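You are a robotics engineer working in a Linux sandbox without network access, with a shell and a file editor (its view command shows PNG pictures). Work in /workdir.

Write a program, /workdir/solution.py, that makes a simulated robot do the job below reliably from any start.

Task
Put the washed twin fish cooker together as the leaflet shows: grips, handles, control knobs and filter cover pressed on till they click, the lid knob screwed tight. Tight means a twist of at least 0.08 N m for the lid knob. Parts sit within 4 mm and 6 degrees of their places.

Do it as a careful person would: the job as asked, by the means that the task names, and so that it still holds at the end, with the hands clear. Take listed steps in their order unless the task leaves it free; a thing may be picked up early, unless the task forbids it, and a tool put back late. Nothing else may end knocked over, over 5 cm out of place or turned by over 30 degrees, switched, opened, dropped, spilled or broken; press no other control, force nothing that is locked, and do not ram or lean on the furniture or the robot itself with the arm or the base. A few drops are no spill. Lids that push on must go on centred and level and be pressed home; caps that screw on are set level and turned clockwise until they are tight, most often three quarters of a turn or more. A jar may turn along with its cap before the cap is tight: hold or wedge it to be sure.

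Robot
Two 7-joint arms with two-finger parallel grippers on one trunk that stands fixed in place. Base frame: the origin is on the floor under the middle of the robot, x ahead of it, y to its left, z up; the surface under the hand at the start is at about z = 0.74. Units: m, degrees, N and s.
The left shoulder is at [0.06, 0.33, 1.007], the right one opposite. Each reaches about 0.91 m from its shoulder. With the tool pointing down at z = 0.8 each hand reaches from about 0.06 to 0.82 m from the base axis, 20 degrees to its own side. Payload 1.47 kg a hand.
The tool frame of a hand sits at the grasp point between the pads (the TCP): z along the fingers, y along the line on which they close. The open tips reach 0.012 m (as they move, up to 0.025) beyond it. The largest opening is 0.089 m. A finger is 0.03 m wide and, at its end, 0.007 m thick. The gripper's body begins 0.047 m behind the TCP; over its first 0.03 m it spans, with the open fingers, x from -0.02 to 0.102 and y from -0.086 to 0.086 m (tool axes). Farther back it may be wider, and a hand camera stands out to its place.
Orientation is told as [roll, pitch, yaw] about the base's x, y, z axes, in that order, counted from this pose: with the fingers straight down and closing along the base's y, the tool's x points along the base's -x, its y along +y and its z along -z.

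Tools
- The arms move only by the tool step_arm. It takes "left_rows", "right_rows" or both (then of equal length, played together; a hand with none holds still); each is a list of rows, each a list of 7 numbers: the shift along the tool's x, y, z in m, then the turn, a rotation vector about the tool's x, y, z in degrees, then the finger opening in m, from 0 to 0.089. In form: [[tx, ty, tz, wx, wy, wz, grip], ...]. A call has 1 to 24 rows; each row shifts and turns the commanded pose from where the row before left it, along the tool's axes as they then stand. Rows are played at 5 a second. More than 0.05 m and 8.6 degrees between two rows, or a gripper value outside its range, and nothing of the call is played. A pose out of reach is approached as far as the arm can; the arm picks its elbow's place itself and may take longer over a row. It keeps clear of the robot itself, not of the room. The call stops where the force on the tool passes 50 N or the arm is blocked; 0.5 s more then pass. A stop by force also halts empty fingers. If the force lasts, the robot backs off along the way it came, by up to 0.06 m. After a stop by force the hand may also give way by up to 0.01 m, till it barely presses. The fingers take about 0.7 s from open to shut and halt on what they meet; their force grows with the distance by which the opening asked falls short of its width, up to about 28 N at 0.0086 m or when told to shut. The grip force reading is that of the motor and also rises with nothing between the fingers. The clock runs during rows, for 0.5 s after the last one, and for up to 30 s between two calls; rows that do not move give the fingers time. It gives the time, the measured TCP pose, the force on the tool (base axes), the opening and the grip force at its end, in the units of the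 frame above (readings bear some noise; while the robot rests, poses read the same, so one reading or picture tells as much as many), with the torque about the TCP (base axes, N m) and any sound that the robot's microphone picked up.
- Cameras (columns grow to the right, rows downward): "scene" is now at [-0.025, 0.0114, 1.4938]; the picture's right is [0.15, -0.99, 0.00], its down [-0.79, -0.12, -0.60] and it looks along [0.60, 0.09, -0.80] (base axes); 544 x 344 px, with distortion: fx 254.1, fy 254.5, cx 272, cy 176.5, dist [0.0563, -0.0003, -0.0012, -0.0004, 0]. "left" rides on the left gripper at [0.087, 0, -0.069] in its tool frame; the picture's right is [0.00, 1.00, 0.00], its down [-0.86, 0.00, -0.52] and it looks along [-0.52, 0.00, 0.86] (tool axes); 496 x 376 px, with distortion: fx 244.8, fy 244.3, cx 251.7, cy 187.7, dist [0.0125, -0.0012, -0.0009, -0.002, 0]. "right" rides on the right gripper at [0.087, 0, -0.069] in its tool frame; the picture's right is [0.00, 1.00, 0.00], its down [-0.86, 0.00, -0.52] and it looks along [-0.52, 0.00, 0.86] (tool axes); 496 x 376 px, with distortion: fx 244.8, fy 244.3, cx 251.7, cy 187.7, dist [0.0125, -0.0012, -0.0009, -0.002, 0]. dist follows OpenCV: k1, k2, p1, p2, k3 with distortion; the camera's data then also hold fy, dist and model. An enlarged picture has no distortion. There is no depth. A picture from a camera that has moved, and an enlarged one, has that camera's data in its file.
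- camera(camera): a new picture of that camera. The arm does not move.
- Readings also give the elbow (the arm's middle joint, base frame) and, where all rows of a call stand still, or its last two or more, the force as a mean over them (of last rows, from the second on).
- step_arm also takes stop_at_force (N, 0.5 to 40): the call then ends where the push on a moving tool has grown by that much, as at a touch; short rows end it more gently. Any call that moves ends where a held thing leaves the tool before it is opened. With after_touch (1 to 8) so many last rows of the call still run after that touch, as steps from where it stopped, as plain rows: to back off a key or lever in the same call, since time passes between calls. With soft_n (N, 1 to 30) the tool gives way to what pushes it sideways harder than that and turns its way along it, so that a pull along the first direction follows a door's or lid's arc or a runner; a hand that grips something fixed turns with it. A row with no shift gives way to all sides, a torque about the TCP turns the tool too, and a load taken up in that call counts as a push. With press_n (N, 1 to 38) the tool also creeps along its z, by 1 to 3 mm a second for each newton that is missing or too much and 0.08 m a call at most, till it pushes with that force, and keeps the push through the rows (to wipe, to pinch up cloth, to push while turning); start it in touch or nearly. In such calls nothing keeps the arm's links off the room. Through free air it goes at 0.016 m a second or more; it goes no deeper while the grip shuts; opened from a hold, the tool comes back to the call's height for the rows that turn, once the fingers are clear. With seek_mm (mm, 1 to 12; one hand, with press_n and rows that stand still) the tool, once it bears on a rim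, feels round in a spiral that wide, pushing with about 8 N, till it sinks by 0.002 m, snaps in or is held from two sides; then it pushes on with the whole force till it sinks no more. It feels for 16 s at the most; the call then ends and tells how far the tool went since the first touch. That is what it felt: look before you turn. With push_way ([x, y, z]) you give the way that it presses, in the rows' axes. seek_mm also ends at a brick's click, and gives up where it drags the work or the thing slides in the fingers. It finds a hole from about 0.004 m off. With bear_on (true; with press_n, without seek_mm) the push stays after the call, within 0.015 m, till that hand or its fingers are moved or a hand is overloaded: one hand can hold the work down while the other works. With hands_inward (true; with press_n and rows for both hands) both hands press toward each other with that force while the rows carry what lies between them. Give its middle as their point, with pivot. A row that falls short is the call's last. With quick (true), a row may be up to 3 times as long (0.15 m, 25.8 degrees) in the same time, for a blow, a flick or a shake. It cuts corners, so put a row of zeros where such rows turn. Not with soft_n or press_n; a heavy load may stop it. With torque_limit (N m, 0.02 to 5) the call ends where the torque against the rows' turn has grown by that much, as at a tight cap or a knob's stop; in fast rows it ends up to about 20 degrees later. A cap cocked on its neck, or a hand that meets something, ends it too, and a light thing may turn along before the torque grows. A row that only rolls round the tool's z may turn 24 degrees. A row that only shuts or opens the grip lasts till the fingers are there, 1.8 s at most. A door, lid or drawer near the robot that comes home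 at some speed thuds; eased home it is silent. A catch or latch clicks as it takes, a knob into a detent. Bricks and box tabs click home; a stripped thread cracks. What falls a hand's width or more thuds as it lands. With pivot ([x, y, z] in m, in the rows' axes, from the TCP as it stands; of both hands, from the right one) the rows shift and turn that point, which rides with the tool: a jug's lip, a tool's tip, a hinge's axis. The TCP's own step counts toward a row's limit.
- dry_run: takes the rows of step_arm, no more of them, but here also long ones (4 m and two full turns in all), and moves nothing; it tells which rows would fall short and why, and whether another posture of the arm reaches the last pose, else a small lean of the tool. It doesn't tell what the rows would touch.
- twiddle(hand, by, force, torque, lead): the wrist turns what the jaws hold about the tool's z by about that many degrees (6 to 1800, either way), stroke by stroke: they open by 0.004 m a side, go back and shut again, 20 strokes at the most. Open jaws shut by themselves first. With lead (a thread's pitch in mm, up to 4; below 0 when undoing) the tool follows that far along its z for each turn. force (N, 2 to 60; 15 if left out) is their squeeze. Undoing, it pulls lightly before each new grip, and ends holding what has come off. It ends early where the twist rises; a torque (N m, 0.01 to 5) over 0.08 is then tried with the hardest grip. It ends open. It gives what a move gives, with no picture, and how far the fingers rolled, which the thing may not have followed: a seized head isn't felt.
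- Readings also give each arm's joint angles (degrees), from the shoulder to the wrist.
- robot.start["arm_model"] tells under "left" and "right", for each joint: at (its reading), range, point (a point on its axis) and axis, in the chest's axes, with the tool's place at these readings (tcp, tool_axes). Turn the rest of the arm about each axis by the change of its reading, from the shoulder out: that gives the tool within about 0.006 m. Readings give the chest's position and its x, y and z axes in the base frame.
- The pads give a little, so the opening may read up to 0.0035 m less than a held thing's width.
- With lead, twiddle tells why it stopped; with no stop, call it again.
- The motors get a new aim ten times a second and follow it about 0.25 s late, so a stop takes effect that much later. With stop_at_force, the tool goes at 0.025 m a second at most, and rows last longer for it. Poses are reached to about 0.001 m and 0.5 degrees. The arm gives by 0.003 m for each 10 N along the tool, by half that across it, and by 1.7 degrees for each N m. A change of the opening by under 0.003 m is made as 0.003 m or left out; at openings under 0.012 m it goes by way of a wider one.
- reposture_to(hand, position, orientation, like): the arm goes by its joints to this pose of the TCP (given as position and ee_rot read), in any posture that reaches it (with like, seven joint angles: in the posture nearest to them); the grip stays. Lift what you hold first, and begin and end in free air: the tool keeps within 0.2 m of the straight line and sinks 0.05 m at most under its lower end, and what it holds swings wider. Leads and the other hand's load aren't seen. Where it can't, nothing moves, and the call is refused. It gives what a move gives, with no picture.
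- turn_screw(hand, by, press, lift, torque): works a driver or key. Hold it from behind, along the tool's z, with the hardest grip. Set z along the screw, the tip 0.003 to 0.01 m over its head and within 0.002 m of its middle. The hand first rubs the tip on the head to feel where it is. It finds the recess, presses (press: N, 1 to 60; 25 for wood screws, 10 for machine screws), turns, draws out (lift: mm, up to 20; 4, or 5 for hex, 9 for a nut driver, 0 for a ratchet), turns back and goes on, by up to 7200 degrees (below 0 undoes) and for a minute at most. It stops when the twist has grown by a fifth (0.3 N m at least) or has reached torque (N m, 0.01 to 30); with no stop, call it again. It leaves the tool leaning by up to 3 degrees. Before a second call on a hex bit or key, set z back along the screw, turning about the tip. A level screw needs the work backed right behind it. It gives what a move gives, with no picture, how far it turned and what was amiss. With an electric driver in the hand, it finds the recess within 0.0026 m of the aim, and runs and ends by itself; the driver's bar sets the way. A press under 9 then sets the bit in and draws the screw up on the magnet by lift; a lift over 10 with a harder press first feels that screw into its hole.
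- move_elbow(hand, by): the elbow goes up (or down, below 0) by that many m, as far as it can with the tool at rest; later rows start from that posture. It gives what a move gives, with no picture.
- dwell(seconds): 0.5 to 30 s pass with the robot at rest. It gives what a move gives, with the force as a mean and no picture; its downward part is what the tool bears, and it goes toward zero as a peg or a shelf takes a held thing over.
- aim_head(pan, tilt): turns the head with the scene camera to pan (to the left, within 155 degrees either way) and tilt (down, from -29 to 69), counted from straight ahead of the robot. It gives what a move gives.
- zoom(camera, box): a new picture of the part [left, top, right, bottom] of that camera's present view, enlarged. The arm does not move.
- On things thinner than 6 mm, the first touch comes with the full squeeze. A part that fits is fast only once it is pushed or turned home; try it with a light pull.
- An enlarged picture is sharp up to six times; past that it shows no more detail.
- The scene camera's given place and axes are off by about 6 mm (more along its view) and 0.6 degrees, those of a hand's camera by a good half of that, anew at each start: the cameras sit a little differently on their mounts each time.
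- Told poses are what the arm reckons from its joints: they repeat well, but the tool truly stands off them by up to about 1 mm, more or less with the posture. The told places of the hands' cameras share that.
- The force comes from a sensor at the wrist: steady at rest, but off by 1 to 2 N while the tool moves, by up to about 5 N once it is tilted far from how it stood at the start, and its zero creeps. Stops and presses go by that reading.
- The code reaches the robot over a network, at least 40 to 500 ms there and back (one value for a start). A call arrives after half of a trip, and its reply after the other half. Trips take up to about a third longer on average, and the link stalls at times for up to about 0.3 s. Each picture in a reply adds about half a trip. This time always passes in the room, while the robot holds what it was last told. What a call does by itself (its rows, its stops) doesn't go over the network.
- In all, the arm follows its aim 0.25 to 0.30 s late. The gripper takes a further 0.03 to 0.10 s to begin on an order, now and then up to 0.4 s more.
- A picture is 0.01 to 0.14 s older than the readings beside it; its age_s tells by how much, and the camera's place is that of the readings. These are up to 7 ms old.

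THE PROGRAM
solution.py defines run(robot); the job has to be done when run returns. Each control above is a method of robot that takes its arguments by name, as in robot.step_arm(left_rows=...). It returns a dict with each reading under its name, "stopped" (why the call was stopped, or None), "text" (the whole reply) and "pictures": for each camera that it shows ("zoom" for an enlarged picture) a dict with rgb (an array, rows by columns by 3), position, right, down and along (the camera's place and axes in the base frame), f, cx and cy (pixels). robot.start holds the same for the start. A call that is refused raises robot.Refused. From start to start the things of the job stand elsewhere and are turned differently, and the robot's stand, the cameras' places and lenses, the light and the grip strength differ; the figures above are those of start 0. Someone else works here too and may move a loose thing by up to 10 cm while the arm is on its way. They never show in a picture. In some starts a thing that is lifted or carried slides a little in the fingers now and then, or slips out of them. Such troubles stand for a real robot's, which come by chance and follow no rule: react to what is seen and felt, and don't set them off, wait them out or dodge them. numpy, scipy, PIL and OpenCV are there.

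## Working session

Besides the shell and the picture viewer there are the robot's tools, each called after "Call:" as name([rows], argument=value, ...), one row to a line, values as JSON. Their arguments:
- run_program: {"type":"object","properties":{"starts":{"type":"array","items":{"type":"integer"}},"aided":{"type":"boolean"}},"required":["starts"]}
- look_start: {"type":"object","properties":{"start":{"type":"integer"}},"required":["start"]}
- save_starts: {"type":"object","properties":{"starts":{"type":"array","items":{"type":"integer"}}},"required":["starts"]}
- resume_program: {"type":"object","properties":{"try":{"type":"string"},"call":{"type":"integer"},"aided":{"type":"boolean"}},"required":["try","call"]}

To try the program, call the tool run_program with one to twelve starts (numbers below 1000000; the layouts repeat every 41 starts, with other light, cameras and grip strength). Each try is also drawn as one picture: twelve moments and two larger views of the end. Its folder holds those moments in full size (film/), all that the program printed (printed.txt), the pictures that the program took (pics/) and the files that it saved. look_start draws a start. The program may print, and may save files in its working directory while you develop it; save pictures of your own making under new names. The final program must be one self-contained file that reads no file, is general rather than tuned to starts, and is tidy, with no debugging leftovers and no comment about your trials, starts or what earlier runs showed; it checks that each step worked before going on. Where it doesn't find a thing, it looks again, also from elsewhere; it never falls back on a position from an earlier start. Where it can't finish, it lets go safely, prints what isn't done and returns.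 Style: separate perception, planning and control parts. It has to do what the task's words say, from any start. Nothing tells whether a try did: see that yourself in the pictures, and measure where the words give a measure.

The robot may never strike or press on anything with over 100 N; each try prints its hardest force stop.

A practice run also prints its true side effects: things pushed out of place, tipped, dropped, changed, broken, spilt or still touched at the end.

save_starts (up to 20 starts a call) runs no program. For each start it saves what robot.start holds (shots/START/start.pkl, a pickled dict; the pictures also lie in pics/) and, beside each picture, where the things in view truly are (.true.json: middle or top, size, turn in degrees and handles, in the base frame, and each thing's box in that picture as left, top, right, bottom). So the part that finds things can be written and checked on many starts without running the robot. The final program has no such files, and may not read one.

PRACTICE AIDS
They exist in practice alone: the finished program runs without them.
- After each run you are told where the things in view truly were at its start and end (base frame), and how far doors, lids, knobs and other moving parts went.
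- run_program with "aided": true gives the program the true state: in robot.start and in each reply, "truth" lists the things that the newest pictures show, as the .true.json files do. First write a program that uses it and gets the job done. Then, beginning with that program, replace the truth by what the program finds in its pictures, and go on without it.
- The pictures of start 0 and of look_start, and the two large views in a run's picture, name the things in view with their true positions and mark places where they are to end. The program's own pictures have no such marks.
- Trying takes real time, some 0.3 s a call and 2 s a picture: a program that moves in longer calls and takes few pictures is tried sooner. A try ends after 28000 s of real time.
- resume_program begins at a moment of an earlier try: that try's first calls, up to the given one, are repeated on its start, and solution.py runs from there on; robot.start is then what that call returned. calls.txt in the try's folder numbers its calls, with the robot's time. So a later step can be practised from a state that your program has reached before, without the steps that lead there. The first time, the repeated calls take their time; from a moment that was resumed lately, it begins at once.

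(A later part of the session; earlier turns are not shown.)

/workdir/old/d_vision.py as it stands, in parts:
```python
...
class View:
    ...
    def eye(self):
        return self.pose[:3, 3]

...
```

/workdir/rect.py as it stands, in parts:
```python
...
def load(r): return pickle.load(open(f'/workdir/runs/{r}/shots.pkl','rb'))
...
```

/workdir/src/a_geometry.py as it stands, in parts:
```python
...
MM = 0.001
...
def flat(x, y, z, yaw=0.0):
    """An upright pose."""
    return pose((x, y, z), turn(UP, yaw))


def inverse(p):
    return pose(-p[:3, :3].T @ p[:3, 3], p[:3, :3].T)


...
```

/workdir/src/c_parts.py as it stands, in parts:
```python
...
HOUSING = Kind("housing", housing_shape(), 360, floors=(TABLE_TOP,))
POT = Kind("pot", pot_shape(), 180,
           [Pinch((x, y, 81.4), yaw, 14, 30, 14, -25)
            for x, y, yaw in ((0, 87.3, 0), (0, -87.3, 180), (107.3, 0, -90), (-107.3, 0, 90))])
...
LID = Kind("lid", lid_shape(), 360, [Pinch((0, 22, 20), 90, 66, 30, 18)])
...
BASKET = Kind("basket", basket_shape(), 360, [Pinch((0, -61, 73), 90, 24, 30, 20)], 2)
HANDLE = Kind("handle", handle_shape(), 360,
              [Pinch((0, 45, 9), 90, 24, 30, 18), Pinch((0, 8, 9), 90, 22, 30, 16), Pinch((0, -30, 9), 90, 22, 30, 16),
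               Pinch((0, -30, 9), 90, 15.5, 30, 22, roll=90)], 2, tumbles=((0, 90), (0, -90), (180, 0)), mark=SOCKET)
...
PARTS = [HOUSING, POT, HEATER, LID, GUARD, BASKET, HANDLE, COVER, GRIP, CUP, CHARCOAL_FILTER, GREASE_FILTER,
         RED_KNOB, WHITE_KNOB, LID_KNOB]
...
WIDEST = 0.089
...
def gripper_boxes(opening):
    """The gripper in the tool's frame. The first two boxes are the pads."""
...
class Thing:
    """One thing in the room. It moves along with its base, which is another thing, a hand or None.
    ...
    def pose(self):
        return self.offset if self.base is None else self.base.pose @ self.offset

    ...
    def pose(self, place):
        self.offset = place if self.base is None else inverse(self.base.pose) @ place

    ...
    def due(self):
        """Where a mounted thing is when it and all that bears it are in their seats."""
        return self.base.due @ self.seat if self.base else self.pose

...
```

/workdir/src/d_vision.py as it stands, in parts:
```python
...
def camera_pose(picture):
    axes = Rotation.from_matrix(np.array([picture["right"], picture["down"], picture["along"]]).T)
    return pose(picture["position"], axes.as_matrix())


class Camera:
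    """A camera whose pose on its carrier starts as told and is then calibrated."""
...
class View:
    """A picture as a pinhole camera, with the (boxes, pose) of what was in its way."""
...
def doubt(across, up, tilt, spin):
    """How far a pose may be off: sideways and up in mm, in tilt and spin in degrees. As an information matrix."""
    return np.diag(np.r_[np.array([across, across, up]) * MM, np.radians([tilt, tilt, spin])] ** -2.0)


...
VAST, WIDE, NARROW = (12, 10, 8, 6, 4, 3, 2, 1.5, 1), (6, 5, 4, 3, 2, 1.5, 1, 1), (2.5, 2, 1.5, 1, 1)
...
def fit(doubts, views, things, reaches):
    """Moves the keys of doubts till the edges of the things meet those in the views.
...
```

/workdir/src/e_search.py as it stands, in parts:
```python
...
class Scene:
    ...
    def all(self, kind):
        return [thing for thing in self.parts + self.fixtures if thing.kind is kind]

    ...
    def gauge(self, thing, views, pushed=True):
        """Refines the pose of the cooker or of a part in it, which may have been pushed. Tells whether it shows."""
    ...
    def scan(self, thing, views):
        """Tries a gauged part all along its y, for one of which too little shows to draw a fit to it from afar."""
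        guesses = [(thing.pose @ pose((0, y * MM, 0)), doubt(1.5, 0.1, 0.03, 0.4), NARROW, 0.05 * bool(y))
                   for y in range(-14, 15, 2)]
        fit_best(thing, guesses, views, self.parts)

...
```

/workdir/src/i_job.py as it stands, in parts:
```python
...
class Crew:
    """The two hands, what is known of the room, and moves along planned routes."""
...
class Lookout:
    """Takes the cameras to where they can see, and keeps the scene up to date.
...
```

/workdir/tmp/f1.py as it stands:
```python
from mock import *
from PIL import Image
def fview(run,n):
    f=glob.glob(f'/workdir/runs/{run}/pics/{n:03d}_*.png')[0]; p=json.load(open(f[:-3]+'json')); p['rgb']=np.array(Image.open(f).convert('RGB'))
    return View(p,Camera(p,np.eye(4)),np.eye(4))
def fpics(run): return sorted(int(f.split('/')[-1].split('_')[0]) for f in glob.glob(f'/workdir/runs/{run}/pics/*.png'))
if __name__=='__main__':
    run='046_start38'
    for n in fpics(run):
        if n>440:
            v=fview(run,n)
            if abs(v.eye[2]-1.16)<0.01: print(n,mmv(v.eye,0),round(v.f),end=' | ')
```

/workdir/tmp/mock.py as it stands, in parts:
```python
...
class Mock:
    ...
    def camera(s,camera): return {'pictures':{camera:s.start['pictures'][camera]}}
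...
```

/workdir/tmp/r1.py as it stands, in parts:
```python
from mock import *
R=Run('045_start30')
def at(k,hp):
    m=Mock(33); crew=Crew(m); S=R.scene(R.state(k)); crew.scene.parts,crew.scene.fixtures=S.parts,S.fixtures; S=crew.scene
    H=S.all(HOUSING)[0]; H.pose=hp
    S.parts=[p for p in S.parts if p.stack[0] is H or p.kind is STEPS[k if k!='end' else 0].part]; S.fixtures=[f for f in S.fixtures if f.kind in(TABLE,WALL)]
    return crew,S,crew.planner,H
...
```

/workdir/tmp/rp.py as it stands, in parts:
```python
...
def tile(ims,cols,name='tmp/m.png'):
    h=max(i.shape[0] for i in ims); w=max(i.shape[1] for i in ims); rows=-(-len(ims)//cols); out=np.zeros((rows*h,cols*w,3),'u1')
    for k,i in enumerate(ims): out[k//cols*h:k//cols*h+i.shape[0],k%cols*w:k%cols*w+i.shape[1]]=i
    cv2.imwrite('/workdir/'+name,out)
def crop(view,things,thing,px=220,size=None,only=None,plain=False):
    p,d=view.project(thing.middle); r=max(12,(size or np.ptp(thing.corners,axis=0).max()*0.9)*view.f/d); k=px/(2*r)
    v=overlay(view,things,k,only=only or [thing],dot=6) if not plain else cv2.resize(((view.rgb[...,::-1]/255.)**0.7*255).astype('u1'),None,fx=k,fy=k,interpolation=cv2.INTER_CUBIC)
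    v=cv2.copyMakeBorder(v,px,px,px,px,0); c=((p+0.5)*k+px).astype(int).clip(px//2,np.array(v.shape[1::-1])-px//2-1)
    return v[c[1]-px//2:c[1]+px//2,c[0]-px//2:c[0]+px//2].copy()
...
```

```bash
cd /workdir/tmp; export OMP_NUM_THREADS=1 OPENBLAS_NUM_THREADS=1; sed -i "s/045_start30/045_start20/" r1.py; python r1.py; cat > f2.py <<'EOF'
from f1 import *
import r1
crew,S,P,H=r1.at('end',flat(.6168,.2496,.74,98))
for p in S.parts:
    if p.base: p.pose=p.due
run='046_start38'; ims=[]
B=sorted(S.all(BASKET),key=lambda b:b.seat[0,3])
for ns in [(490,491,493,494),(533,534,536,537),(564,566),(606,609),(625,626,628,629),(673,676),(725,728),(741,742,744,745),(756,757,759,760),(849,852),(866,867,869,870),(882,883,886,887),(900,901,903,904),(926,928),(976,978),(999,1001),(1014,1015,1017,1018),(1029,1030,1032,1033),(1055,1057),(1085,1087),(1102,1103,1105,1106),(1117,1118,1120,1121),(1133,1134,1136,1137)]:
    V=[fview(run,n) for n in ns]
    S.gauge(H,V); S.gauge(S.all(POT)[0],V)
    for b in B: S.gauge(b,V); S.scan(b,V)
    print(ns[0],ps(H.pose,1),'pot',dv(S.all(POT)[0].pose,S.all(POT)[0].due,H.pose),*[dv(b.pose,b.due,H.pose) for b in B],flush=True)
    ims.append(crop(V[0],S.parts,B[0],px=260,size=0.17,plain=True)); cv2.putText(ims[-1],str(ns[0]),(5,20),0,0.6,(0,255,255),2)
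tile(ims,6)
EOF
time python f2.py
```

```text
0 basket (619 303 789)y98t0 None
0 handle (751 322 872)y98t0 ('(0 45 28)y-90t180', 0, np.float64(0.036000000000000004), array([0.06154601]))
   route True
-4 basket (623 304 789)y98t0 None
-4 handle (755 323 872)y98t0 ('(0 45 28)y-90t180', 0, np.float64(0.036000000000000004), array([0.0577108]))
   route True
-9 basket (628 305 789)y98t0 None
-9 handle (760 323 872)y98t0 ('(0 45 28)y-90t180', 0, np.float64(0.036000000000000004), array([0.05291385]))
   route True
0 basket (634 199 789)y98t0 None
0 handle (765 217 872)y98t0 ('(0 45 28)y-90t180', 0, np.float64(0.036000000000000004), array([0.03718032]))
   route True
-4 basket (638 199 789)y98t0 None
-4 handle (769 218 872)y98t0 ('(0 45 28)y-90t180', 0, np.float64(0.036000000000000004), array([0.03347976]))
   route True
-9 basket (643 200 789)y98t0 None
-9 handle (774 218 872)y98t0 ('(0 45 28)y-90t180', 0, np.float64(0.036000000000000004), array([0.02884923]))
   route True
heater 0 0 []
heater 0.01 42 (np.float64(1.11), 10, array([0.01113082]))
heater 0.02 124 (np.float64(0.46), 0, array([0.01783179]))
heater 0.03 152 (np.float64(0.0), 0, array([0.0275969]))
heater 0.04 170 (np.float64(0.0), 0, array([0.03735443]))
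red knob 0 115 (np.float64(0.43), 5, array([0.01738735]))
red knob 0.01 135 (np.float64(0.03), 5, array([0.02701983]))
red knob 0.02 234 (np.float64(0.03), 5, array([0.0327805]))
red knob 0.03 256 (np.float64(0.03), 5, array([0.03302216]))
red knob 0.04 282 (np.float64(0.0), 0, array([0.03158811]))
white knob 0 83 (np.float64(0.11), 10, array([0.02969742]))
white knob 0.01 124 (np.float64(0.37), 5, array([0.01856527]))
white knob 0.02 156 (np.float64(0.03), 5, array([0.02687708]))
white knob 0.03 227 (np.float64(0.03), 5, array([0.02903456]))
white knob 0.04 255 (np.float64(0.03), 5, array([0.02711495]))
490 (615.7 254.3 739.8)y97.2t0.0 pot (-0.0 0.6 -0.0)[-0.0 0.0 0.2] (0.3 3.8 -0.0)[0.0 0.0 -0.4] (-0.7 -0.4 -0.0)[0.0 -0.0 -0.1]
533 (615.9 253.6 739.8)y97.6t0.0 pot (-0.0 0.7 -0.0)[0.0 -0.0 -0.1] (0.8 4.5 -0.0)[0.0 -0.0 -0.7] (-0.3 2.0 -0.1)[0.0 -0.0 -0.1]
564 (616.2 253.3 739.9)y97.1t0.0 pot (0.0 0.2 -0.0)[0.0 -0.0 0.5] (1.4 4.2 -0.0)[0.0 -0.0 -0.3] (-0.0 3.2 -0.0)[0.0 -0.0 0.3]
606 (616.4 252.8 739.9)y96.9t0.0 pot (0.0 0.4 -0.0)[0.0 -0.0 0.7] (1.9 4.2 -0.0)[0.0 -0.0 -0.1] (0.3 3.8 -0.0)[0.0 -0.0 0.6]
625 (616.5 252.5 740.0)y96.7t0.0 pot (-0.0 0.5 -0.0)[0.0 -0.0 0.9] (1.3 1.8 -0.0)[0.0 -0.0 0.6] (0.5 3.5 -0.0)[0.0 -0.0 1.0]
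673 (616.6 252.6 739.9)y96.7t0.0 pot (-0.0 0.5 -0.0)[0.0 -0.0 1.0] (1.5 2.0 -0.0)[0.0 -0.0 0.6] (0.8 3.9 -0.0)[0.0 -0.0 0.9]
725 (616.9 252.4 740.0)y96.6t0.0 pot (-0.0 0.6 -0.0)[0.0 -0.0 1.1] (1.6 2.3 -0.0)[0.0 -0.0 0.6] (0.9 4.1 -0.0)[0.0 -0.0 0.9]
741 (616.5 252.2 740.0)y96.6t0.0 pot (-0.0 0.9 -0.0)[0.0 -0.0 1.1] (1.5 -3.5 -0.0)[0.0 -0.0 1.0] (0.7 3.6 -0.1)[0.0 -0.0 1.1]
756 (616.7 253.6 739.9)y96.9t0.0 pot (-0.0 0.7 -0.0)[0.0 0.0 0.8] (0.6 3.2 -0.0)[0.0 -0.0 0.4] (-0.8 4.0 -0.1)[0.0 -0.0 0.8]
849 (616.8 252.7 739.9)y96.7t0.0 pot (-0.0 0.6 -0.0)[0.0 -0.0 0.5] (1.5 2.9 -0.0)[0.0 -0.0 0.6] (0.1 3.9 -0.0)[0.0 -0.0 0.9]
866 (616.7 252.4 740.0)y96.6t0.0 pot (-0.0 1.2 -0.0)[0.0 -0.0 0.3] (1.9 -6.1 -0.0)[0.0 -0.0 1.0] (0.6 3.5 -0.1)[0.0 -0.0 1.1]
882 (616.6 252.3 740.0)y96.6t0.0 pot (-0.0 1.3 -0.0)[0.0 -0.0 0.3] (2.2 9.7 -0.0)[0.0 -0.0 0.6] (0.7 3.5 -0.0)[0.0 -0.0 1.0]
900 (616.8 252.0 740.0)y96.6t0.0 pot (-0.0 1.5 -0.0)[0.0 -0.0 0.4] (2.1 9.9 -0.0)[0.0 -0.0 0.7] (1.7 2.0 -0.1)[0.0 -0.0 0.6]
926 (616.7 252.3 739.9)y96.7t0.0 pot (0.0 0.4 -0.0)[0.0 -0.0 0.8] (2.1 2.2 -0.0)[0.0 -0.0 0.6] (1.4 2.1 -0.0)[0.0 -0.0 0.6]
976 (616.4 252.3 740.0)y96.5t0.0 pot (0.0 0.5 -0.0)[0.0 -0.0 0.9] (2.3 2.1 -0.0)[0.0 -0.0 0.6] (1.5 2.0 -0.0)[0.0 -0.0 0.6]
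999 (616.5 252.3 739.9)y96.6t0.0 pot (0.0 0.7 -0.0)[0.0 -0.0 0.9] (2.2 2.3 -0.0)[0.0 -0.0 0.6] (1.4 2.2 -0.0)[0.0 -0.0 0.6]
1014 (616.2 253.5 739.9)y96.9t0.0 pot (-0.0 1.4 -0.0)[0.0 0.0 0.6] (0.9 -4.7 -0.0)[0.0 -0.0 0.1] (-0.1 1.5 -0.1)[0.0 -0.0 0.5]
1029 (616.4 252.8 739.9)y96.7t0.0 pot (-0.0 1.6 -0.0)[0.0 -0.0 0.7] (1.2 1.4 -0.0)[0.0 -0.0 0.7] (0.5 1.6 -0.0)[0.0 -0.0 0.7]
1055 (616.4 253.1 739.9)y97.0t0.0 pot (0.0 0.2 -0.0)[0.0 -0.0 0.4] (0.7 1.7 -0.0)[0.0 -0.0 0.5] (0.3 1.5 -0.0)[0.0 -0.0 0.3]
1085 (616.6 252.6 739.9)y96.7t0.0 pot (-0.0 0.6 -0.0)[0.0 -0.0 0.7] (1.4 1.7 -0.0)[0.0 -0.0 0.8] (1.0 2.0 -0.0)[0.0 -0.0 0.5]
1102 (616.2 253.9 739.9)y97.0t0.0 pot (-0.0 1.2 -0.0)[0.0 0.0 0.5] (-1.5 -6.1 -0.0)[0.0 0.0 0.6] (-0.3 1.3 -0.1)[0.0 0.0 0.4]
1117 (616.5 252.9 739.9)y96.8t0.0 pot (-0.0 1.5 -0.0)[0.0 -0.0 0.6] (1.5 9.3 -0.0)[0.0 -0.0 -0.0] (0.6 1.4 -0.1)[0.0 -0.0 0.6]
1133 (616.2 253.8 739.9)y97.0t0.0 pot (-0.0 1.6 0.0)[0.0 0.0 0.5] (-1.0 -4.9 -0.0)[0.0 0.0 0.3] (-0.4 1.2 -0.1)[0.0 -0.0 0.4]
real	1m11.006s
user	1m9.675s
sys	0m0.198s
```

```bash
cd /workdir/tmp; export OMP_NUM_THREADS=1 OPENBLAS_NUM_THREADS=1; cat >> f1.py <<'EOF'
class Final:
    """views of a final-build run, with the calibration redone"""
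    def __init__(s,run):
        s.run=run; s.n=int(run.split('start')[1]); s.crew=Crew(Mock(s.n)); s.H={h.side:h for h in s.crew.planner.hands}; s.told={k:h.camera.pose for k,h in s.H.items()}; s.S=s.crew.scene; s.L=Lookout(s.crew)
        s.names={int(f.split('/')[-1].split('_')[0]):f for f in glob.glob(f'/workdir/runs/{run}/pics/*.png')}; s.side={}; last='left'
        for n in sorted(s.names):
            k=s.names[n].split('_')[-1][:-4]; last=s.side[n]=last if k=='zoom' else k
    def view(s,n,w=WIDEST,side=None):
        f=s.names[n]; p=json.load(open(f[:-3]+'json')); p['rgb']=np.array(Image.open(f).convert('RGB')); h=side or s.side[n]
        if h=='scene': return View(p,Camera(p,np.eye(4)),np.eye(4))
        T=camera_pose(p)@inverse(s.told[h]); return View(p,s.H[h].camera,T,[(gripper_boxes(w)[:9]+np.array([[-2],[2]])*MM,T)])
    def survey(s):
        cache=f'/workdir/tmp/cal_{s.run}.pkl'
        if glob.glob(cache):
            m,th=pickle.load(open(cache,'rb'))
            for k in m: s.H[k].camera.pose=m[k]
            al=[Thing(KINDS[n],p) for n,p in th]; s.S.parts=[t for t in al if t.kind in PARTS]; s.S.fixtures=[t for t in al if t.kind not in PARTS]; return
        ns=[n for n in sorted(s.names) if n]; k=[i for i,n in enumerate(ns) if s.side[n]=='scene'][0]
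        first=[s.view(n) for n in ns[:k]]; s.L.sweep=lambda shift:list(first); s.crew.link.picture=lambda *a:(lambda f:{**json.load(open(f[:-3]+'json')),'rgb':np.array(Image.open(f).convert('RGB'))})(s.names[ns[k]])
        rest=iter(ns[k+1:]); s.crew.go=lambda *a:None; s.H['left'].look=lambda *a:s.view(next(rest))
        s.L.survey(); pickle.dump(({k:h.camera.pose for k,h in s.H.items()},[(t.kind.name,t.pose) for t in s.S.parts+s.S.fixtures]),open(cache,'wb'))
EOF
cat > f3.py <<'EOF'
from f1 import *
F=Final(sys.argv[1]); F.survey()
for k,h in F.H.items(): print(k,dv(h.camera.pose,F.told[k]))
print(ps(F.S.all(HOUSING)[0].pose,1))
EOF
(python f3.py 046_start39 > f39.log 2>&1 &); time python f3.py 046_start38; sed -n 75,301p ../src/d_vision.py
```

```text
left (5.0 1.9 -3.3)[-0.1 0.2 -0.2]
right (2.6 -2.6 -1.3)[0.3 -0.0 0.2]
(617.8 250.0 739.7)y97.7t0.1

    def shows(self, points, others=()):
        """Which points are in the picture and behind nothing."""
        pixels, depths = self.project(points)
        result = self.inside(pixels) & (depths > 0.02)
        for boxes, place in self.blockers + [(thing.boxes, thing.pose) for thing in others]:
            back = inverse(place)
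            result[result] = ~hidden(apply(back, points[result]), apply(back, self.eye), boxes)
        return result

    def sample(self, image, pixels):
        pixels = pixels.astype(np.float32)
        return cv2.remap(image, pixels[..., 0], pixels[..., 1], cv2.INTER_LINEAR, borderMode=cv2.BORDER_REPLICATE)

    def gradient(self, pixels, normals):
        """How a shift in the room moves a point at unit depth along a direction of the picture."""
        slant = -((pixels - self.centre) * normals).sum(-1, keepdims=True)
        return np.concatenate([self.f * normals, slant], -1) @ self.pose[:3, :3].T


def hidden(points, eye, boxes, shrink=0.0):
    """Which points lie behind one of the boxes."""
    if not len(points):
        return np.zeros(0, bool)
    low, high = np.minimum(points.min(0), eye), np.maximum(points.max(0), eye)
    boxes = boxes[((boxes[:, 1] > low) & (boxes[:, 0] < high)).all(1)]
    inset = np.minimum(shrink, 0.4 * (boxes[:, 1] - boxes[:, 0]))
    slope = 1 / ((eye - points) + 1e-12)[:, None]
    a = (boxes[:, 0] + inset - points[:, None]) * slope
    b = (boxes[:, 1] - inset - points[:, None]) * slope
    enter, leave = np.minimum(a, b).max(2), np.maximum(a, b).min(2)
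    return ((enter < leave) & (leave > 0) & (enter < 1)).any(1)


def ramp(values, zero, one):
    return np.clip((values - zero) / (one - zero), 0, 1)


def colour_classes(rgb, white):
    """How well colours fit each of the named ones, from 0 to 1."""
    rgb = rgb.astype(np.float32) + 10
    light = rgb.mean(-1) / (white + 10)
    green, blue = rgb[..., 1] / rgb[..., 0], rgb[..., 2] / rgb[..., 0]
    plain = ramp(rgb.min(-1) / rgb.max(-1), 0.55, 0.75)
    return np.stack([ramp(light, 0.65, 0.45) * ramp(green, 0.5, 0.7),
                     ramp(light, 0.25, 0.4) * plain,
                     ramp(light, 0.65, 0.9) * plain,
                     ramp(green, 0.62, 0.48) * ramp(blue / green, 0.6, 0.75),
                     ramp(blue, 0.45, 0.32) * ramp(blue / green, 0.75, 0.6),
                     ramp(blue, 1.2, 1.45),
                     ramp(blue, 0.78, 0.68) * ramp(green, 0.6, 0.7)], -1).astype(np.float32)


def showing_edges(shape, eye):
    """The edge points that show from an eye in the shape's frame: rows, places, outward directions, shades."""
    to_eye = unit(eye - shape.rows[:, :3])
    along, a, b = ((shape.rows[:, i:i + 3] * to_eye).sum(1) for i in (3, 6, 9))
    shown = ((a > 0) != (b > 0)) | ((shape.rows[:, 14] > 0) & (np.minimum(a, b) > 0.15))
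    shown &= np.abs(along) < 0.97
    rows, inner = shape.rows[shown], (np.minimum(a, b) > 0)[shown, None]
    face_a, face_b = rows[:, 6:9], rows[:, 9:12]
    across = unit(np.cross(rows[:, 3:6], to_eye[shown]))
    across *= np.sign(dot(across, face_a + np.where(inner, -face_b, face_b)))
    points = rows[:, :3] + rows[:, 12:13] * np.where(inner, unit(face_a + face_b), across)
    shades = np.where((inner & (dot(face_a, face_b) < 0.9))[:, 0], 0, rows[:, 13])
    unrounded = rows[:, :3] + 1.42 * rows[:, 12:13] * unit(face_a + face_b)
    keep = ~hidden(unrounded + 0.4 * MM * across, eye, shape.boxes, 0.3 * MM)
    return rows[keep], points[keep], across[keep], shades[keep]


class Edges:
    """The edge points of a thing that a view should show."""

    def __init__(self, thing, view, others):
        self.thing, self.view, place = thing, view, thing.pose
        rows, points, across, shades = showing_edges(thing.kind.shape, apply(inverse(place), view.eye))
        keep = view.shows(apply(place, points), [other for other in others if other is not thing])
        self.local, self.across, self.shades = points[keep], across[keep], shades[keep]
        self.along, self.faces = rows[keep, 3:6], rows[keep, 9:12]

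    def measure(self, reach):
        """Looks across each point for the picture's edge, within the reach.

        Returns the points, their gradients, the edges' offsets and how much each is to be trusted.
        """
        view, place = self.view, self.thing.pose
        points = apply(place, self.local)
        pixels, depths = view.project(points)
        along, outward = (view.project(apply(place, self.local + 1e-4 * way))[0] - pixels
                          for way in (self.along, self.across))
        along = unit(along)
        normals = along[:, ::-1] * (1, -1)
        normals *= np.sign(dot(normals, outward))
        scale = view.f / depths
        reaches = np.clip(reach * scale, 1.6, 40)[:, None]
        steps = np.arange(-np.ceil(reaches.max()) - 2, np.ceil(reaches.max()) + 3)
        line = pixels[:, None] + steps[:, None] * normals[:, None]
        colours = np.array([view.sample(view.smooth, line + k * along[:, None]) for k in (-1.5, 0, 1.5)])
        before, on, after = colours - colours.mean(3, keepdims=True) * (self.shades == SHINY)[:, None, None]
        profile = (before + on + after) / 3
        slope, askew = (profile[:, 2:] - profile[:, :-2]) / 2, (after - before)[:, 1:-1] / 3
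        strength = np.sqrt((slope ** 2).mean(2))
        straight = ramp(np.sqrt((askew ** 2).mean(2)) / (strength + 1e-3), 0.8, 0.35)[:, 1:-1]
        strength *= np.where(slope.mean(2) * self.shades[:, None] < -0.3 * strength, 0.2, 1.0)
        left, middle, right, steps = strength[:, :-2], strength[:, 1:-1], strength[:, 2:], steps[2:-2]
        near = steps / reaches
        merit = np.sqrt(middle) * np.exp(-0.7 * near ** 2) * straight
        merit *= (middle >= left) & (middle > right) & (np.abs(near) <= 1)
        best = (np.arange(len(merit)), merit.argmax(1))
        bend = np.minimum(left[best] - 2 * middle[best] + right[best], -1e-6)
        offsets = steps[best[1]] + np.clip((left[best] - right[best]) / (2 * bend), -0.5, 0.5)
        trust = (merit[best] > 0) * straight[best] * ramp(middle[best], 0.8, 3.5)
        trust *= ramp((offsets / reaches[:, 0]) ** 2, 1, 0) ** 2
        noise = 3 * np.hypot(0.5, 0.3 * MM * scale)
        return points, view.gradient(pixels, normals) / (depths * noise)[:, None], offsets / noise, trust


def doubt(across, up, tilt, spin):
    """How far a pose may be off: sideways and up in mm, in tilt and spin in degrees. As an information matrix."""
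    return np.diag(np.r_[np.array([across, across, up]) * MM, np.radians([tilt, tilt, spin])] ** -2.0)


def doubt_at_pads(place, tool, width, shifts, turns):
    """The doubt of a pose, given in mm and degrees along the tool's axes for the point between the pads."""
    pads = apply(tool, (0, 0, tip_reach(width) - 0.008)) - place[:3, 3]
    to_tool = block_diag(tool[:3, :3].T, tool[:3, :3].T)
    to_tool[:3, 3:] = tool[:3, :3].T @ np.cross(np.eye(3), pads).T
    return to_tool.T @ np.diag(np.r_[np.array(shifts) * MM, np.radians(turns)] ** -2.0) @ to_tool


VAST, WIDE, NARROW = (12, 10, 8, 6, 4, 3, 2, 1.5, 1), (6, 5, 4, 3, 2, 1.5, 1, 1), (2.5, 2, 1.5, 1, 1)
BOUNDLESS = (40, 35, 30, 25, 20, 16, *VAST)


def fit(doubts, views, things, reaches):
    """Moves the keys of doubts till the edges of the things meet those in the views.

    A key is a camera, or a thing that moves with what is fixed to it.
    Returns the share of each thing's edges that was found.
    """
    columns = {item: np.arange(6 * i, 6 * i + 6) for i, item in enumerate([*doubts, *views])}
    prior = block_diag(*doubts.values(), *[doubt(0.5, 0.5, 0.07, 0.07)] * len(views))
    starts, state = {item: item.pose for item in doubts}, np.zeros(len(prior))
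    movers = [item for item in doubts if isinstance(item, Thing)]
    for number, reach in enumerate(reaches):
        if number % 3 == 0:
            sights = [(bearer, Edges(rider, view, things)) for rider in dict.fromkeys([*movers, *things])
                      if (bearer := rider.borne_by(movers, True)) for view in views]
            sights = [(thing, edges) for thing, edges in sights if len(edges.local) > 3]
        matrix, vector, found = prior.copy(), -prior @ state, {thing: [np.zeros(4)] for thing in movers}
        for thing, edges in sights:
            view = edges.view
            points, gradients, offsets, trust = edges.measure(reach * MM)
            by_view = -np.c_[gradients, np.cross(points - view.eye, gradients)]
            blocks = {thing: np.c_[gradients, np.cross(points - thing.pose[:3, 3], gradients)], view: by_view}
            if view.camera in doubts:
                blocks[view.camera] = (by_view.reshape(-1, 3) @ view.carrier[:3, :3]).reshape(-1, 6)
            jacobian, index = np.hstack(list(blocks.values())), np.concatenate([columns[item] for item in blocks])
            matrix[np.ix_(index, index)] += jacobian.T @ (jacobian * trust[:, None])
            vector[index] += jacobian.T @ (offsets * trust)
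            found[thing].append(trust)
        state += np.linalg.solve(matrix, vector)
        for item in doubts:
            item.pose = nudged(starts[item], state[columns[item]])
        for view in views:
            view.place(state[columns[view]])
    for view in views:
        view.place()
    return {thing: np.concatenate(trusts).mean() for thing, trusts in found.items()}


def fit_best(thing, guesses, views, things, credit=lambda place: 1):
    """Fits a thing from each guess (pose, doubt, reaches, handicap) and keeps the best. Returns its share found."""
    results = []
    for thing.pose, its_doubt, reaches, handicap in guesses:
        share = fit({thing: its_doubt}, views, things, reaches)[thing]
        results.append((share * (1 - handicap) * credit(thing.pose), share, thing.pose))
    _, share, thing.pose = max(results, key=lambda result: result[0])
    return share


def beside(place, distance=4 * MM, count=4):
    """Poses a little to each side, from which a fit can get past a like edge next to the right one."""
    return [place @ pose((*shift, 0)) for shift in circle(distance, count=count)]


def leaning(place, angle=20):
    """The pose leant to each of its sides."""
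    return [place @ pose(rotation=turn((*axis, 0), angle)) for axis in circle(1, count=4)]


def calibrate_on_fingers(camera, views):
    """Finds where a hand's camera sits from the open fingers in its views."""
    fingers, views = Thing(FINGERS, np.eye(4)), [view.in_carrier() for view in views]
    doubts = {fingers: doubt(0.01, 0.01, 0.01, 0.01), camera: doubt(4, 4, 0.3, 0.3)}
    told, results = camera.pose, []
    for shift in (0, -5, 5):
        camera.pose = shifted(told, (shift * MM, 0, 0))
        for view in views:
            view.place()
        results.append((fit(doubts, views, [], VAST)[fingers], camera.pose))
    camera.pose = max(results, key=lambda result: result[0])[1]


def colour_match(thing, views, things):
    """How well the thing's spots show their colours, from 0 to 1."""
    shape, matches = thing.kind.shape, [np.full(1, 0.5)]
    if not len(shape.spots):
        return 1.0
    points = apply(thing.pose, shape.spots)
    for view in views:
        classes = colour_classes(view.sample(view.rgb, view.project(points)[0][None])[0], view.white)
        shown = view.shows(points, [other for other in things if other is not thing])
        matches.append(classes[shown, shape.colours[shown]])
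    return np.concatenate(matches).mean()


def showing_through(thing, views, things):
    """The share of the edges that still show although the thing should hide them."""
    others, trusts = [other for other in things if other is not thing], [np.zeros(8 * len(views))]
    for other, view in itertools.product(others, views):
        if Space([(other.hull, other.pose)]).distance(thing.middle) < 0.06:
            edges = Edges(other, view, others)
            behind = ~view.shows(apply(other.pose, edges.local), [thing])
            if behind.any():
                trusts.append(edges.measure(MM)[3][behind])
    return np.concatenate(trusts).mean() if views else 0.0
real	1m5.640s
user	1m4.127s
sys	0m0.492s
```

```bash
cd /workdir/tmp; export OMP_NUM_THREADS=1 OPENBLAS_NUM_THREADS=1; cat f39.log; cat > f4.py <<'EOF'
from f1 import *
import r1
F=Final('046_start38'); F.survey()
crew,S,P,H=r1.at('end',flat(.6178,.25,.74,97.7))
for p in S.parts:
    if p.base: p.pose=p.due
B=sorted(S.all(BASKET),key=lambda b:b.seat[0,3]); pot=S.all(POT)[0]; lid=S.all(LID)[0]
for ns in [(725,726,728,729),(741,742,744,745),(849,850,852,853),(866,867,869,870),(882,883,886,887),(1085,1087),(1102,1103,1105,1106),(1117,1118,1120,1121),(1133,1134,1136,1137)]:
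    V=[F.view(n,0.036) for n in ns]
    S.gauge(H,V); S.gauge(pot,V); S.gauge(lid,V)
    print(ns[0],ps(H.pose,1),'pot',dv(pot.pose,pot.due,H.pose))
    for b in B:
        out=[]
        for y in range(-14,15,2):
            b.pose=b.due@pose((0,y*MM,0)); s=fit({b:doubt(1.5,.1,.03,.4)},V,S.parts,NARROW)[b]; out.append(f'{(b.offset-b.seat)[1,3]/MM:.0f}:{s:.2f}')
        b.pose=b.due; S.gauge(b,V); g=dv(b.pose,b.due,H.pose); S.scan(b,V)
        print('   ',' '.join(out),'| gauge',g,'scan',dv(b.pose,b.due,H.pose),flush=True)
EOF
time python f4.py; sed -n 135,165p ../src/c_parts.py
```

```text
left (-0.4 0.0 1.7)[0.0 0.2 -0.1]
right (3.2 3.0 -6.2)[0.0 0.3 0.1]
(539.3 171.7 739.7)y-177.7t0.2
725 (618.7 250.5 740.0)y97.5t0.0 pot (0.0 -0.6 -0.0)[-0.0 -0.0 0.3]
    -14:0.51 -11:0.50 -11:0.49 -7:0.56 -5:0.51 -4:0.53 -1:0.51 0:0.56 2:0.49 5:0.61 5:0.61 7:0.58 9:0.50 13:0.52 13:0.53 | gauge (-0.1 0.3 -0.0)[-0.0 -0.0 -0.1] scan (-0.2 5.1 -0.0)[-0.0 -0.0 -0.1]
    -14:0.41 -12:0.42 -10:0.44 -8:0.43 -5:0.48 -3:0.52 -3:0.53 1:0.64 1:0.63 5:0.53 6:0.55 7:0.53 8:0.51 13:0.47 13:0.47 | gauge (0.3 0.5 0.0)[-0.0 -0.0 0.2] scan (0.2 0.6 0.0)[-0.0 -0.0 0.2]
741 (619.0 250.3 740.0)y97.4t0.0 pot (0.0 -0.4 0.0)[-0.0 -0.0 0.4]
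    -14:0.50 -12:0.52 -10:0.54 -6:0.67 -6:0.67 -5:0.60 -1:0.58 -0:0.57 3:0.56 4:0.57 5:0.57 7:0.56 9:0.48 13:0.47 13:0.47 | gauge (-0.1 -0.3 0.0)[-0.0 -0.0 0.3] scan (-0.3 -5.9 0.0)[-0.0 -0.0 0.4]
    -13:0.44 -11:0.44 -10:0.46 -8:0.44 -5:0.50 -4:0.51 -2:0.57 1:0.68 1:0.68 2:0.67 6:0.58 7:0.58 9:0.58 14:0.51 14:0.51 | gauge (0.4 0.8 -0.0)[-0.0 -0.0 0.3] scan (0.3 1.0 -0.0)[-0.0 -0.0 0.3]
849 (619.1 250.5 740.0)y97.5t0.0 pot (0.0 -0.3 0.0)[-0.0 -0.0 0.4]
    -14:0.52 -11:0.48 -10:0.52 -9:0.51 -6:0.54 -4:0.50 -2:0.52 0:0.55 1:0.55 5:0.56 6:0.57 8:0.63 9:0.59 11:0.51 14:0.49 | gauge (0.0 0.3 -0.0)[-0.0 -0.0 -0.0] scan (0.2 8.3 -0.0)[-0.0 -0.0 -0.1]
    -14:0.40 -11:0.47 -10:0.46 -9:0.45 -5:0.52 -5:0.49 -2:0.59 1:0.64 1:0.65 4:0.50 6:0.54 9:0.54 9:0.55 11:0.43 14:0.49 | gauge (0.2 0.5 -0.0)[-0.0 -0.0 0.2] scan (0.2 0.7 -0.0)[-0.0 -0.0 0.2]
866 (619.2 250.5 740.0)y97.4t0.0 pot (0.0 -0.5 0.0)[-0.0 -0.0 0.3]
    -13:0.55 -12:0.54 -9:0.67 -8:0.67 -6:0.55 -3:0.57 -3:0.57 0:0.49 3:0.52 4:0.54 6:0.51 7:0.49 8:0.50 11:0.42 14:0.45 | gauge (0.2 0.1 0.0)[-0.0 -0.0 0.3] scan (0.1 -8.3 0.0)[-0.0 -0.0 0.4]
    -14:0.39 -11:0.44 -10:0.45 -8:0.44 -5:0.52 -4:0.52 -2:0.56 1:0.65 1:0.65 4:0.50 7:0.55 7:0.55 9:0.56 11:0.41 15:0.47 | gauge (0.4 0.8 -0.0)[-0.0 -0.0 0.3] scan (0.4 0.9 -0.0)[-0.0 -0.0 0.3]
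882 (619.1 250.3 740.0)y97.4t0.0 pot (0.0 -0.5 0.0)[-0.0 -0.0 0.2]
    -14:0.48 -12:0.48 -9:0.51 -9:0.51 -5:0.56 -5:0.52 -2:0.53 0:0.62 2:0.54 6:0.61 6:0.61 7:0.60 9:0.60 11:0.53 14:0.52 | gauge (0.4 0.3 0.0)[-0.0 -0.0 0.0] scan (0.5 0.3 0.0)[-0.0 -0.0 0.0]
    -14:0.39 -11:0.43 -10:0.45 -8:0.44 -5:0.52 -4:0.50 -2:0.58 1:0.66 1:0.66 4:0.51 7:0.56 7:0.57 9:0.57 11:0.43 15:0.47 | gauge (0.6 0.8 -0.0)[-0.0 -0.0 0.3] scan (0.7 1.0 -0.0)[-0.0 -0.0 0.3]
1085 (619.0 250.5 740.0)y97.4t0.0 pot (0.0 -0.6 0.0)[-0.0 -0.0 -0.0]
    -14:0.47 -11:0.50 -10:0.52 -6:0.53 -6:0.53 -3:0.51 -1:0.56 -1:0.55 3:0.54 4:0.57 5:0.58 8:0.56 10:0.49 13:0.52 14:0.51 | gauge (0.1 -0.4 0.0)[-0.0 -0.0 0.1] scan (0.1 4.8 0.0)[-0.0 -0.0 0.1]
    -13:0.51 -12:0.52 -11:0.47 -7:0.53 -6:0.54 -4:0.64 -1:0.66 -1:0.66 2:0.51 4:0.55 5:0.56 7:0.57 9:0.46 13:0.49 14:0.49 | gauge (0.5 -0.7 0.0)[-0.0 -0.0 0.1] scan (0.7 -0.9 0.0)[-0.0 -0.0 0.0]
1102 (619.2 250.5 740.0)y97.4t0.0 pot (0.0 -0.4 0.0)[-0.0 -0.0 0.1]
    -13:0.54 -12:0.54 -9:0.66 -8:0.66 -6:0.55 -3:0.56 -2:0.55 -0:0.49 3:0.53 3:0.53 6:0.51 7:0.49 10:0.41 14:0.42 14:0.44 | gauge (-1.0 -0.0 0.0)[-0.0 -0.0 0.2] scan (-1.5 -8.6 0.0)[-0.0 -0.0 0.3]
    -13:0.46 -12:0.46 -10:0.45 -8:0.45 -6:0.52 -4:0.58 -1:0.65 -1:0.65 2:0.48 5:0.55 5:0.56 7:0.57 10:0.43 13:0.44 14:0.48 | gauge (0.7 -0.6 0.0)[-0.0 -0.0 0.0] scan (0.9 -0.7 0.0)[-0.0 -0.0 0.0]
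1117 (619.4 250.5 740.0)y97.4t0.0 pot (0.0 -0.3 0.0)[-0.0 -0.0 0.2]
    -14:0.49 -11:0.45 -10:0.50 -9:0.46 -6:0.55 -4:0.51 -2:0.52 0:0.58 3:0.52 5:0.60 6:0.61 8:0.63 9:0.54 14:0.50 14:0.53 | gauge (0.1 0.0 0.0)[-0.0 -0.0 -0.3] scan (0.3 7.8 0.0)[-0.0 -0.0 -0.4]
    -13:0.46 -12:0.45 -10:0.42 -7:0.45 -6:0.52 -4:0.58 -1:0.67 -1:0.67 2:0.47 5:0.54 5:0.55 7:0.56 8:0.50 14:0.45 14:0.48 | gauge (0.6 -0.6 0.0)[-0.0 -0.0 0.1] scan (0.8 -0.7 0.0)[-0.0 -0.0 0.1]
1133 (619.3 250.3 740.0)y97.4t0.0 pot (0.0 -0.3 0.0)[-0.0 -0.0 0.3]
    -13:0.56 -12:0.55 -9:0.56 -7:0.66 -7:0.59 -3:0.55 -2:0.58 -1:0.54 3:0.55 4:0.54 5:0.55 8:0.52 10:0.45 13:0.39 14:0.46 | gauge (-1.0 -0.5 0.0)[-0.0 -0.0 0.1] scan (-1.4 -7.5 0.0)[-0.0 -0.0 0.2]
    -13:0.46 -12:0.46 -10:0.43 -7:0.44 -6:0.52 -4:0.58 -1:0.66 -1:0.67 3:0.49 5:0.55 5:0.55 7:0.56 8:0.53 13:0.44 14:0.47 | gauge (0.7 -0.6 0.0)[-0.0 -0.0 0.1] scan (0.9 -0.7 0.0)[-0.0 -0.0 0.1]
    s = Shape(2)
    outer, inner = centred(32.7, 42.5, 4), centred(27, 36.7, 1.5)
    s.prism(outer, 0, 40, 1.2)
    s.prism(inner[::-1], 0, 40, 1, foot=False)
    s.solid(-16, 16, -21, 21, 0, 39)
    s.tint(ORANGE, (-10, 0, 10), (-15, 0, 15), 32)
    return s


def grip_shape():
    s = Shape(2)
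    s.block(-11.5, 11.5, -41.7, 41.7, 0, 14, 0.3, shade=1)
    s.block(-11.5, 11.5, -41.7, 41.7, 14, 23.4, 3, shade=1, foot=False)
    s.tint(DARK, (-5, 5), (-34, -17, 0, 17, 34), 18)
    return s


def handle_shape():
    s = Shape(2)
    s.block(-11.7, 11.7, 30.6, 60.2, 0, 17.7, 1.2, shade=1)
    s.block(-10.8, 10.8, -59, 30.6, 1.2, 16.4, 3)
    s.tint(DARK, (-5, 5), (38, 45, 52), 14)
    s.tint(RED, (-4, 4), (-50, -33, -15, 2, 20), 13)
    return s


def filter_shape(colour):
    s = Shape(2)
    s.block(-28.4, 28.4, -20.3, 20.3, 0, 8.8, 0.8, shade=1 if colour == DARK else 0)
    s.tint(colour, (-22, -8, 8, 22), (-14, 0, 14), 8)
    return s
real	0m51.285s
user	0m51.031s
sys	0m0.137s
```

```bash
cd /workdir/tmp; export OMP_NUM_THREADS=1 OPENBLAS_NUM_THREADS=1; cat > f5.py <<'EOF'
from f1 import *
import r1
F=Final('046_start38'); F.survey()
crew,S,P,H=r1.at('end',flat(.6178,.25,.74,97.7))
for p in S.parts:
    if p.base: p.pose=p.due
B=sorted(S.all(BASKET),key=lambda b:b.seat[0,3]); pot=S.all(POT)[0]; lid=S.all(LID)[0]
V=[F.view(n,0.036) for n in (882,883,886,887)]
V=[F.view(n,0.036) for n in (756,757,759,760)]
S.gauge(H,V); S.gauge(pot,V); S.gauge(lid,V)
ims=[]; b=B[0]; hd=[p for p in S.parts if p.base is b][0]
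for y in (0,6):
    b.pose=b.due@pose((0,y*MM,0)); print(fit({b:doubt(1.5,.1,.03,.4)},V,S.parts,NARROW)[b],dv(b.pose,b.due,H.pose))
    t=Thing(HANDLE,hd.pose@pose((0,.03,0)))
    for v in (V[0],V[1],V[3]): ims.append(crop(v,S.parts,t,px=480,size=0.11,only=[b,hd]))
tile(ims,3)
EOF
time python f5.py
```

```text
0.6115509628890975 (0.3 0.4 -0.0)[-0.0 0.0 -0.1]
0.6136144651161717 (0.2 6.0 0.0)[0.0 0.0 -0.1]
real	0m3.641s
user	0m3.580s
sys	0m0.066s
```

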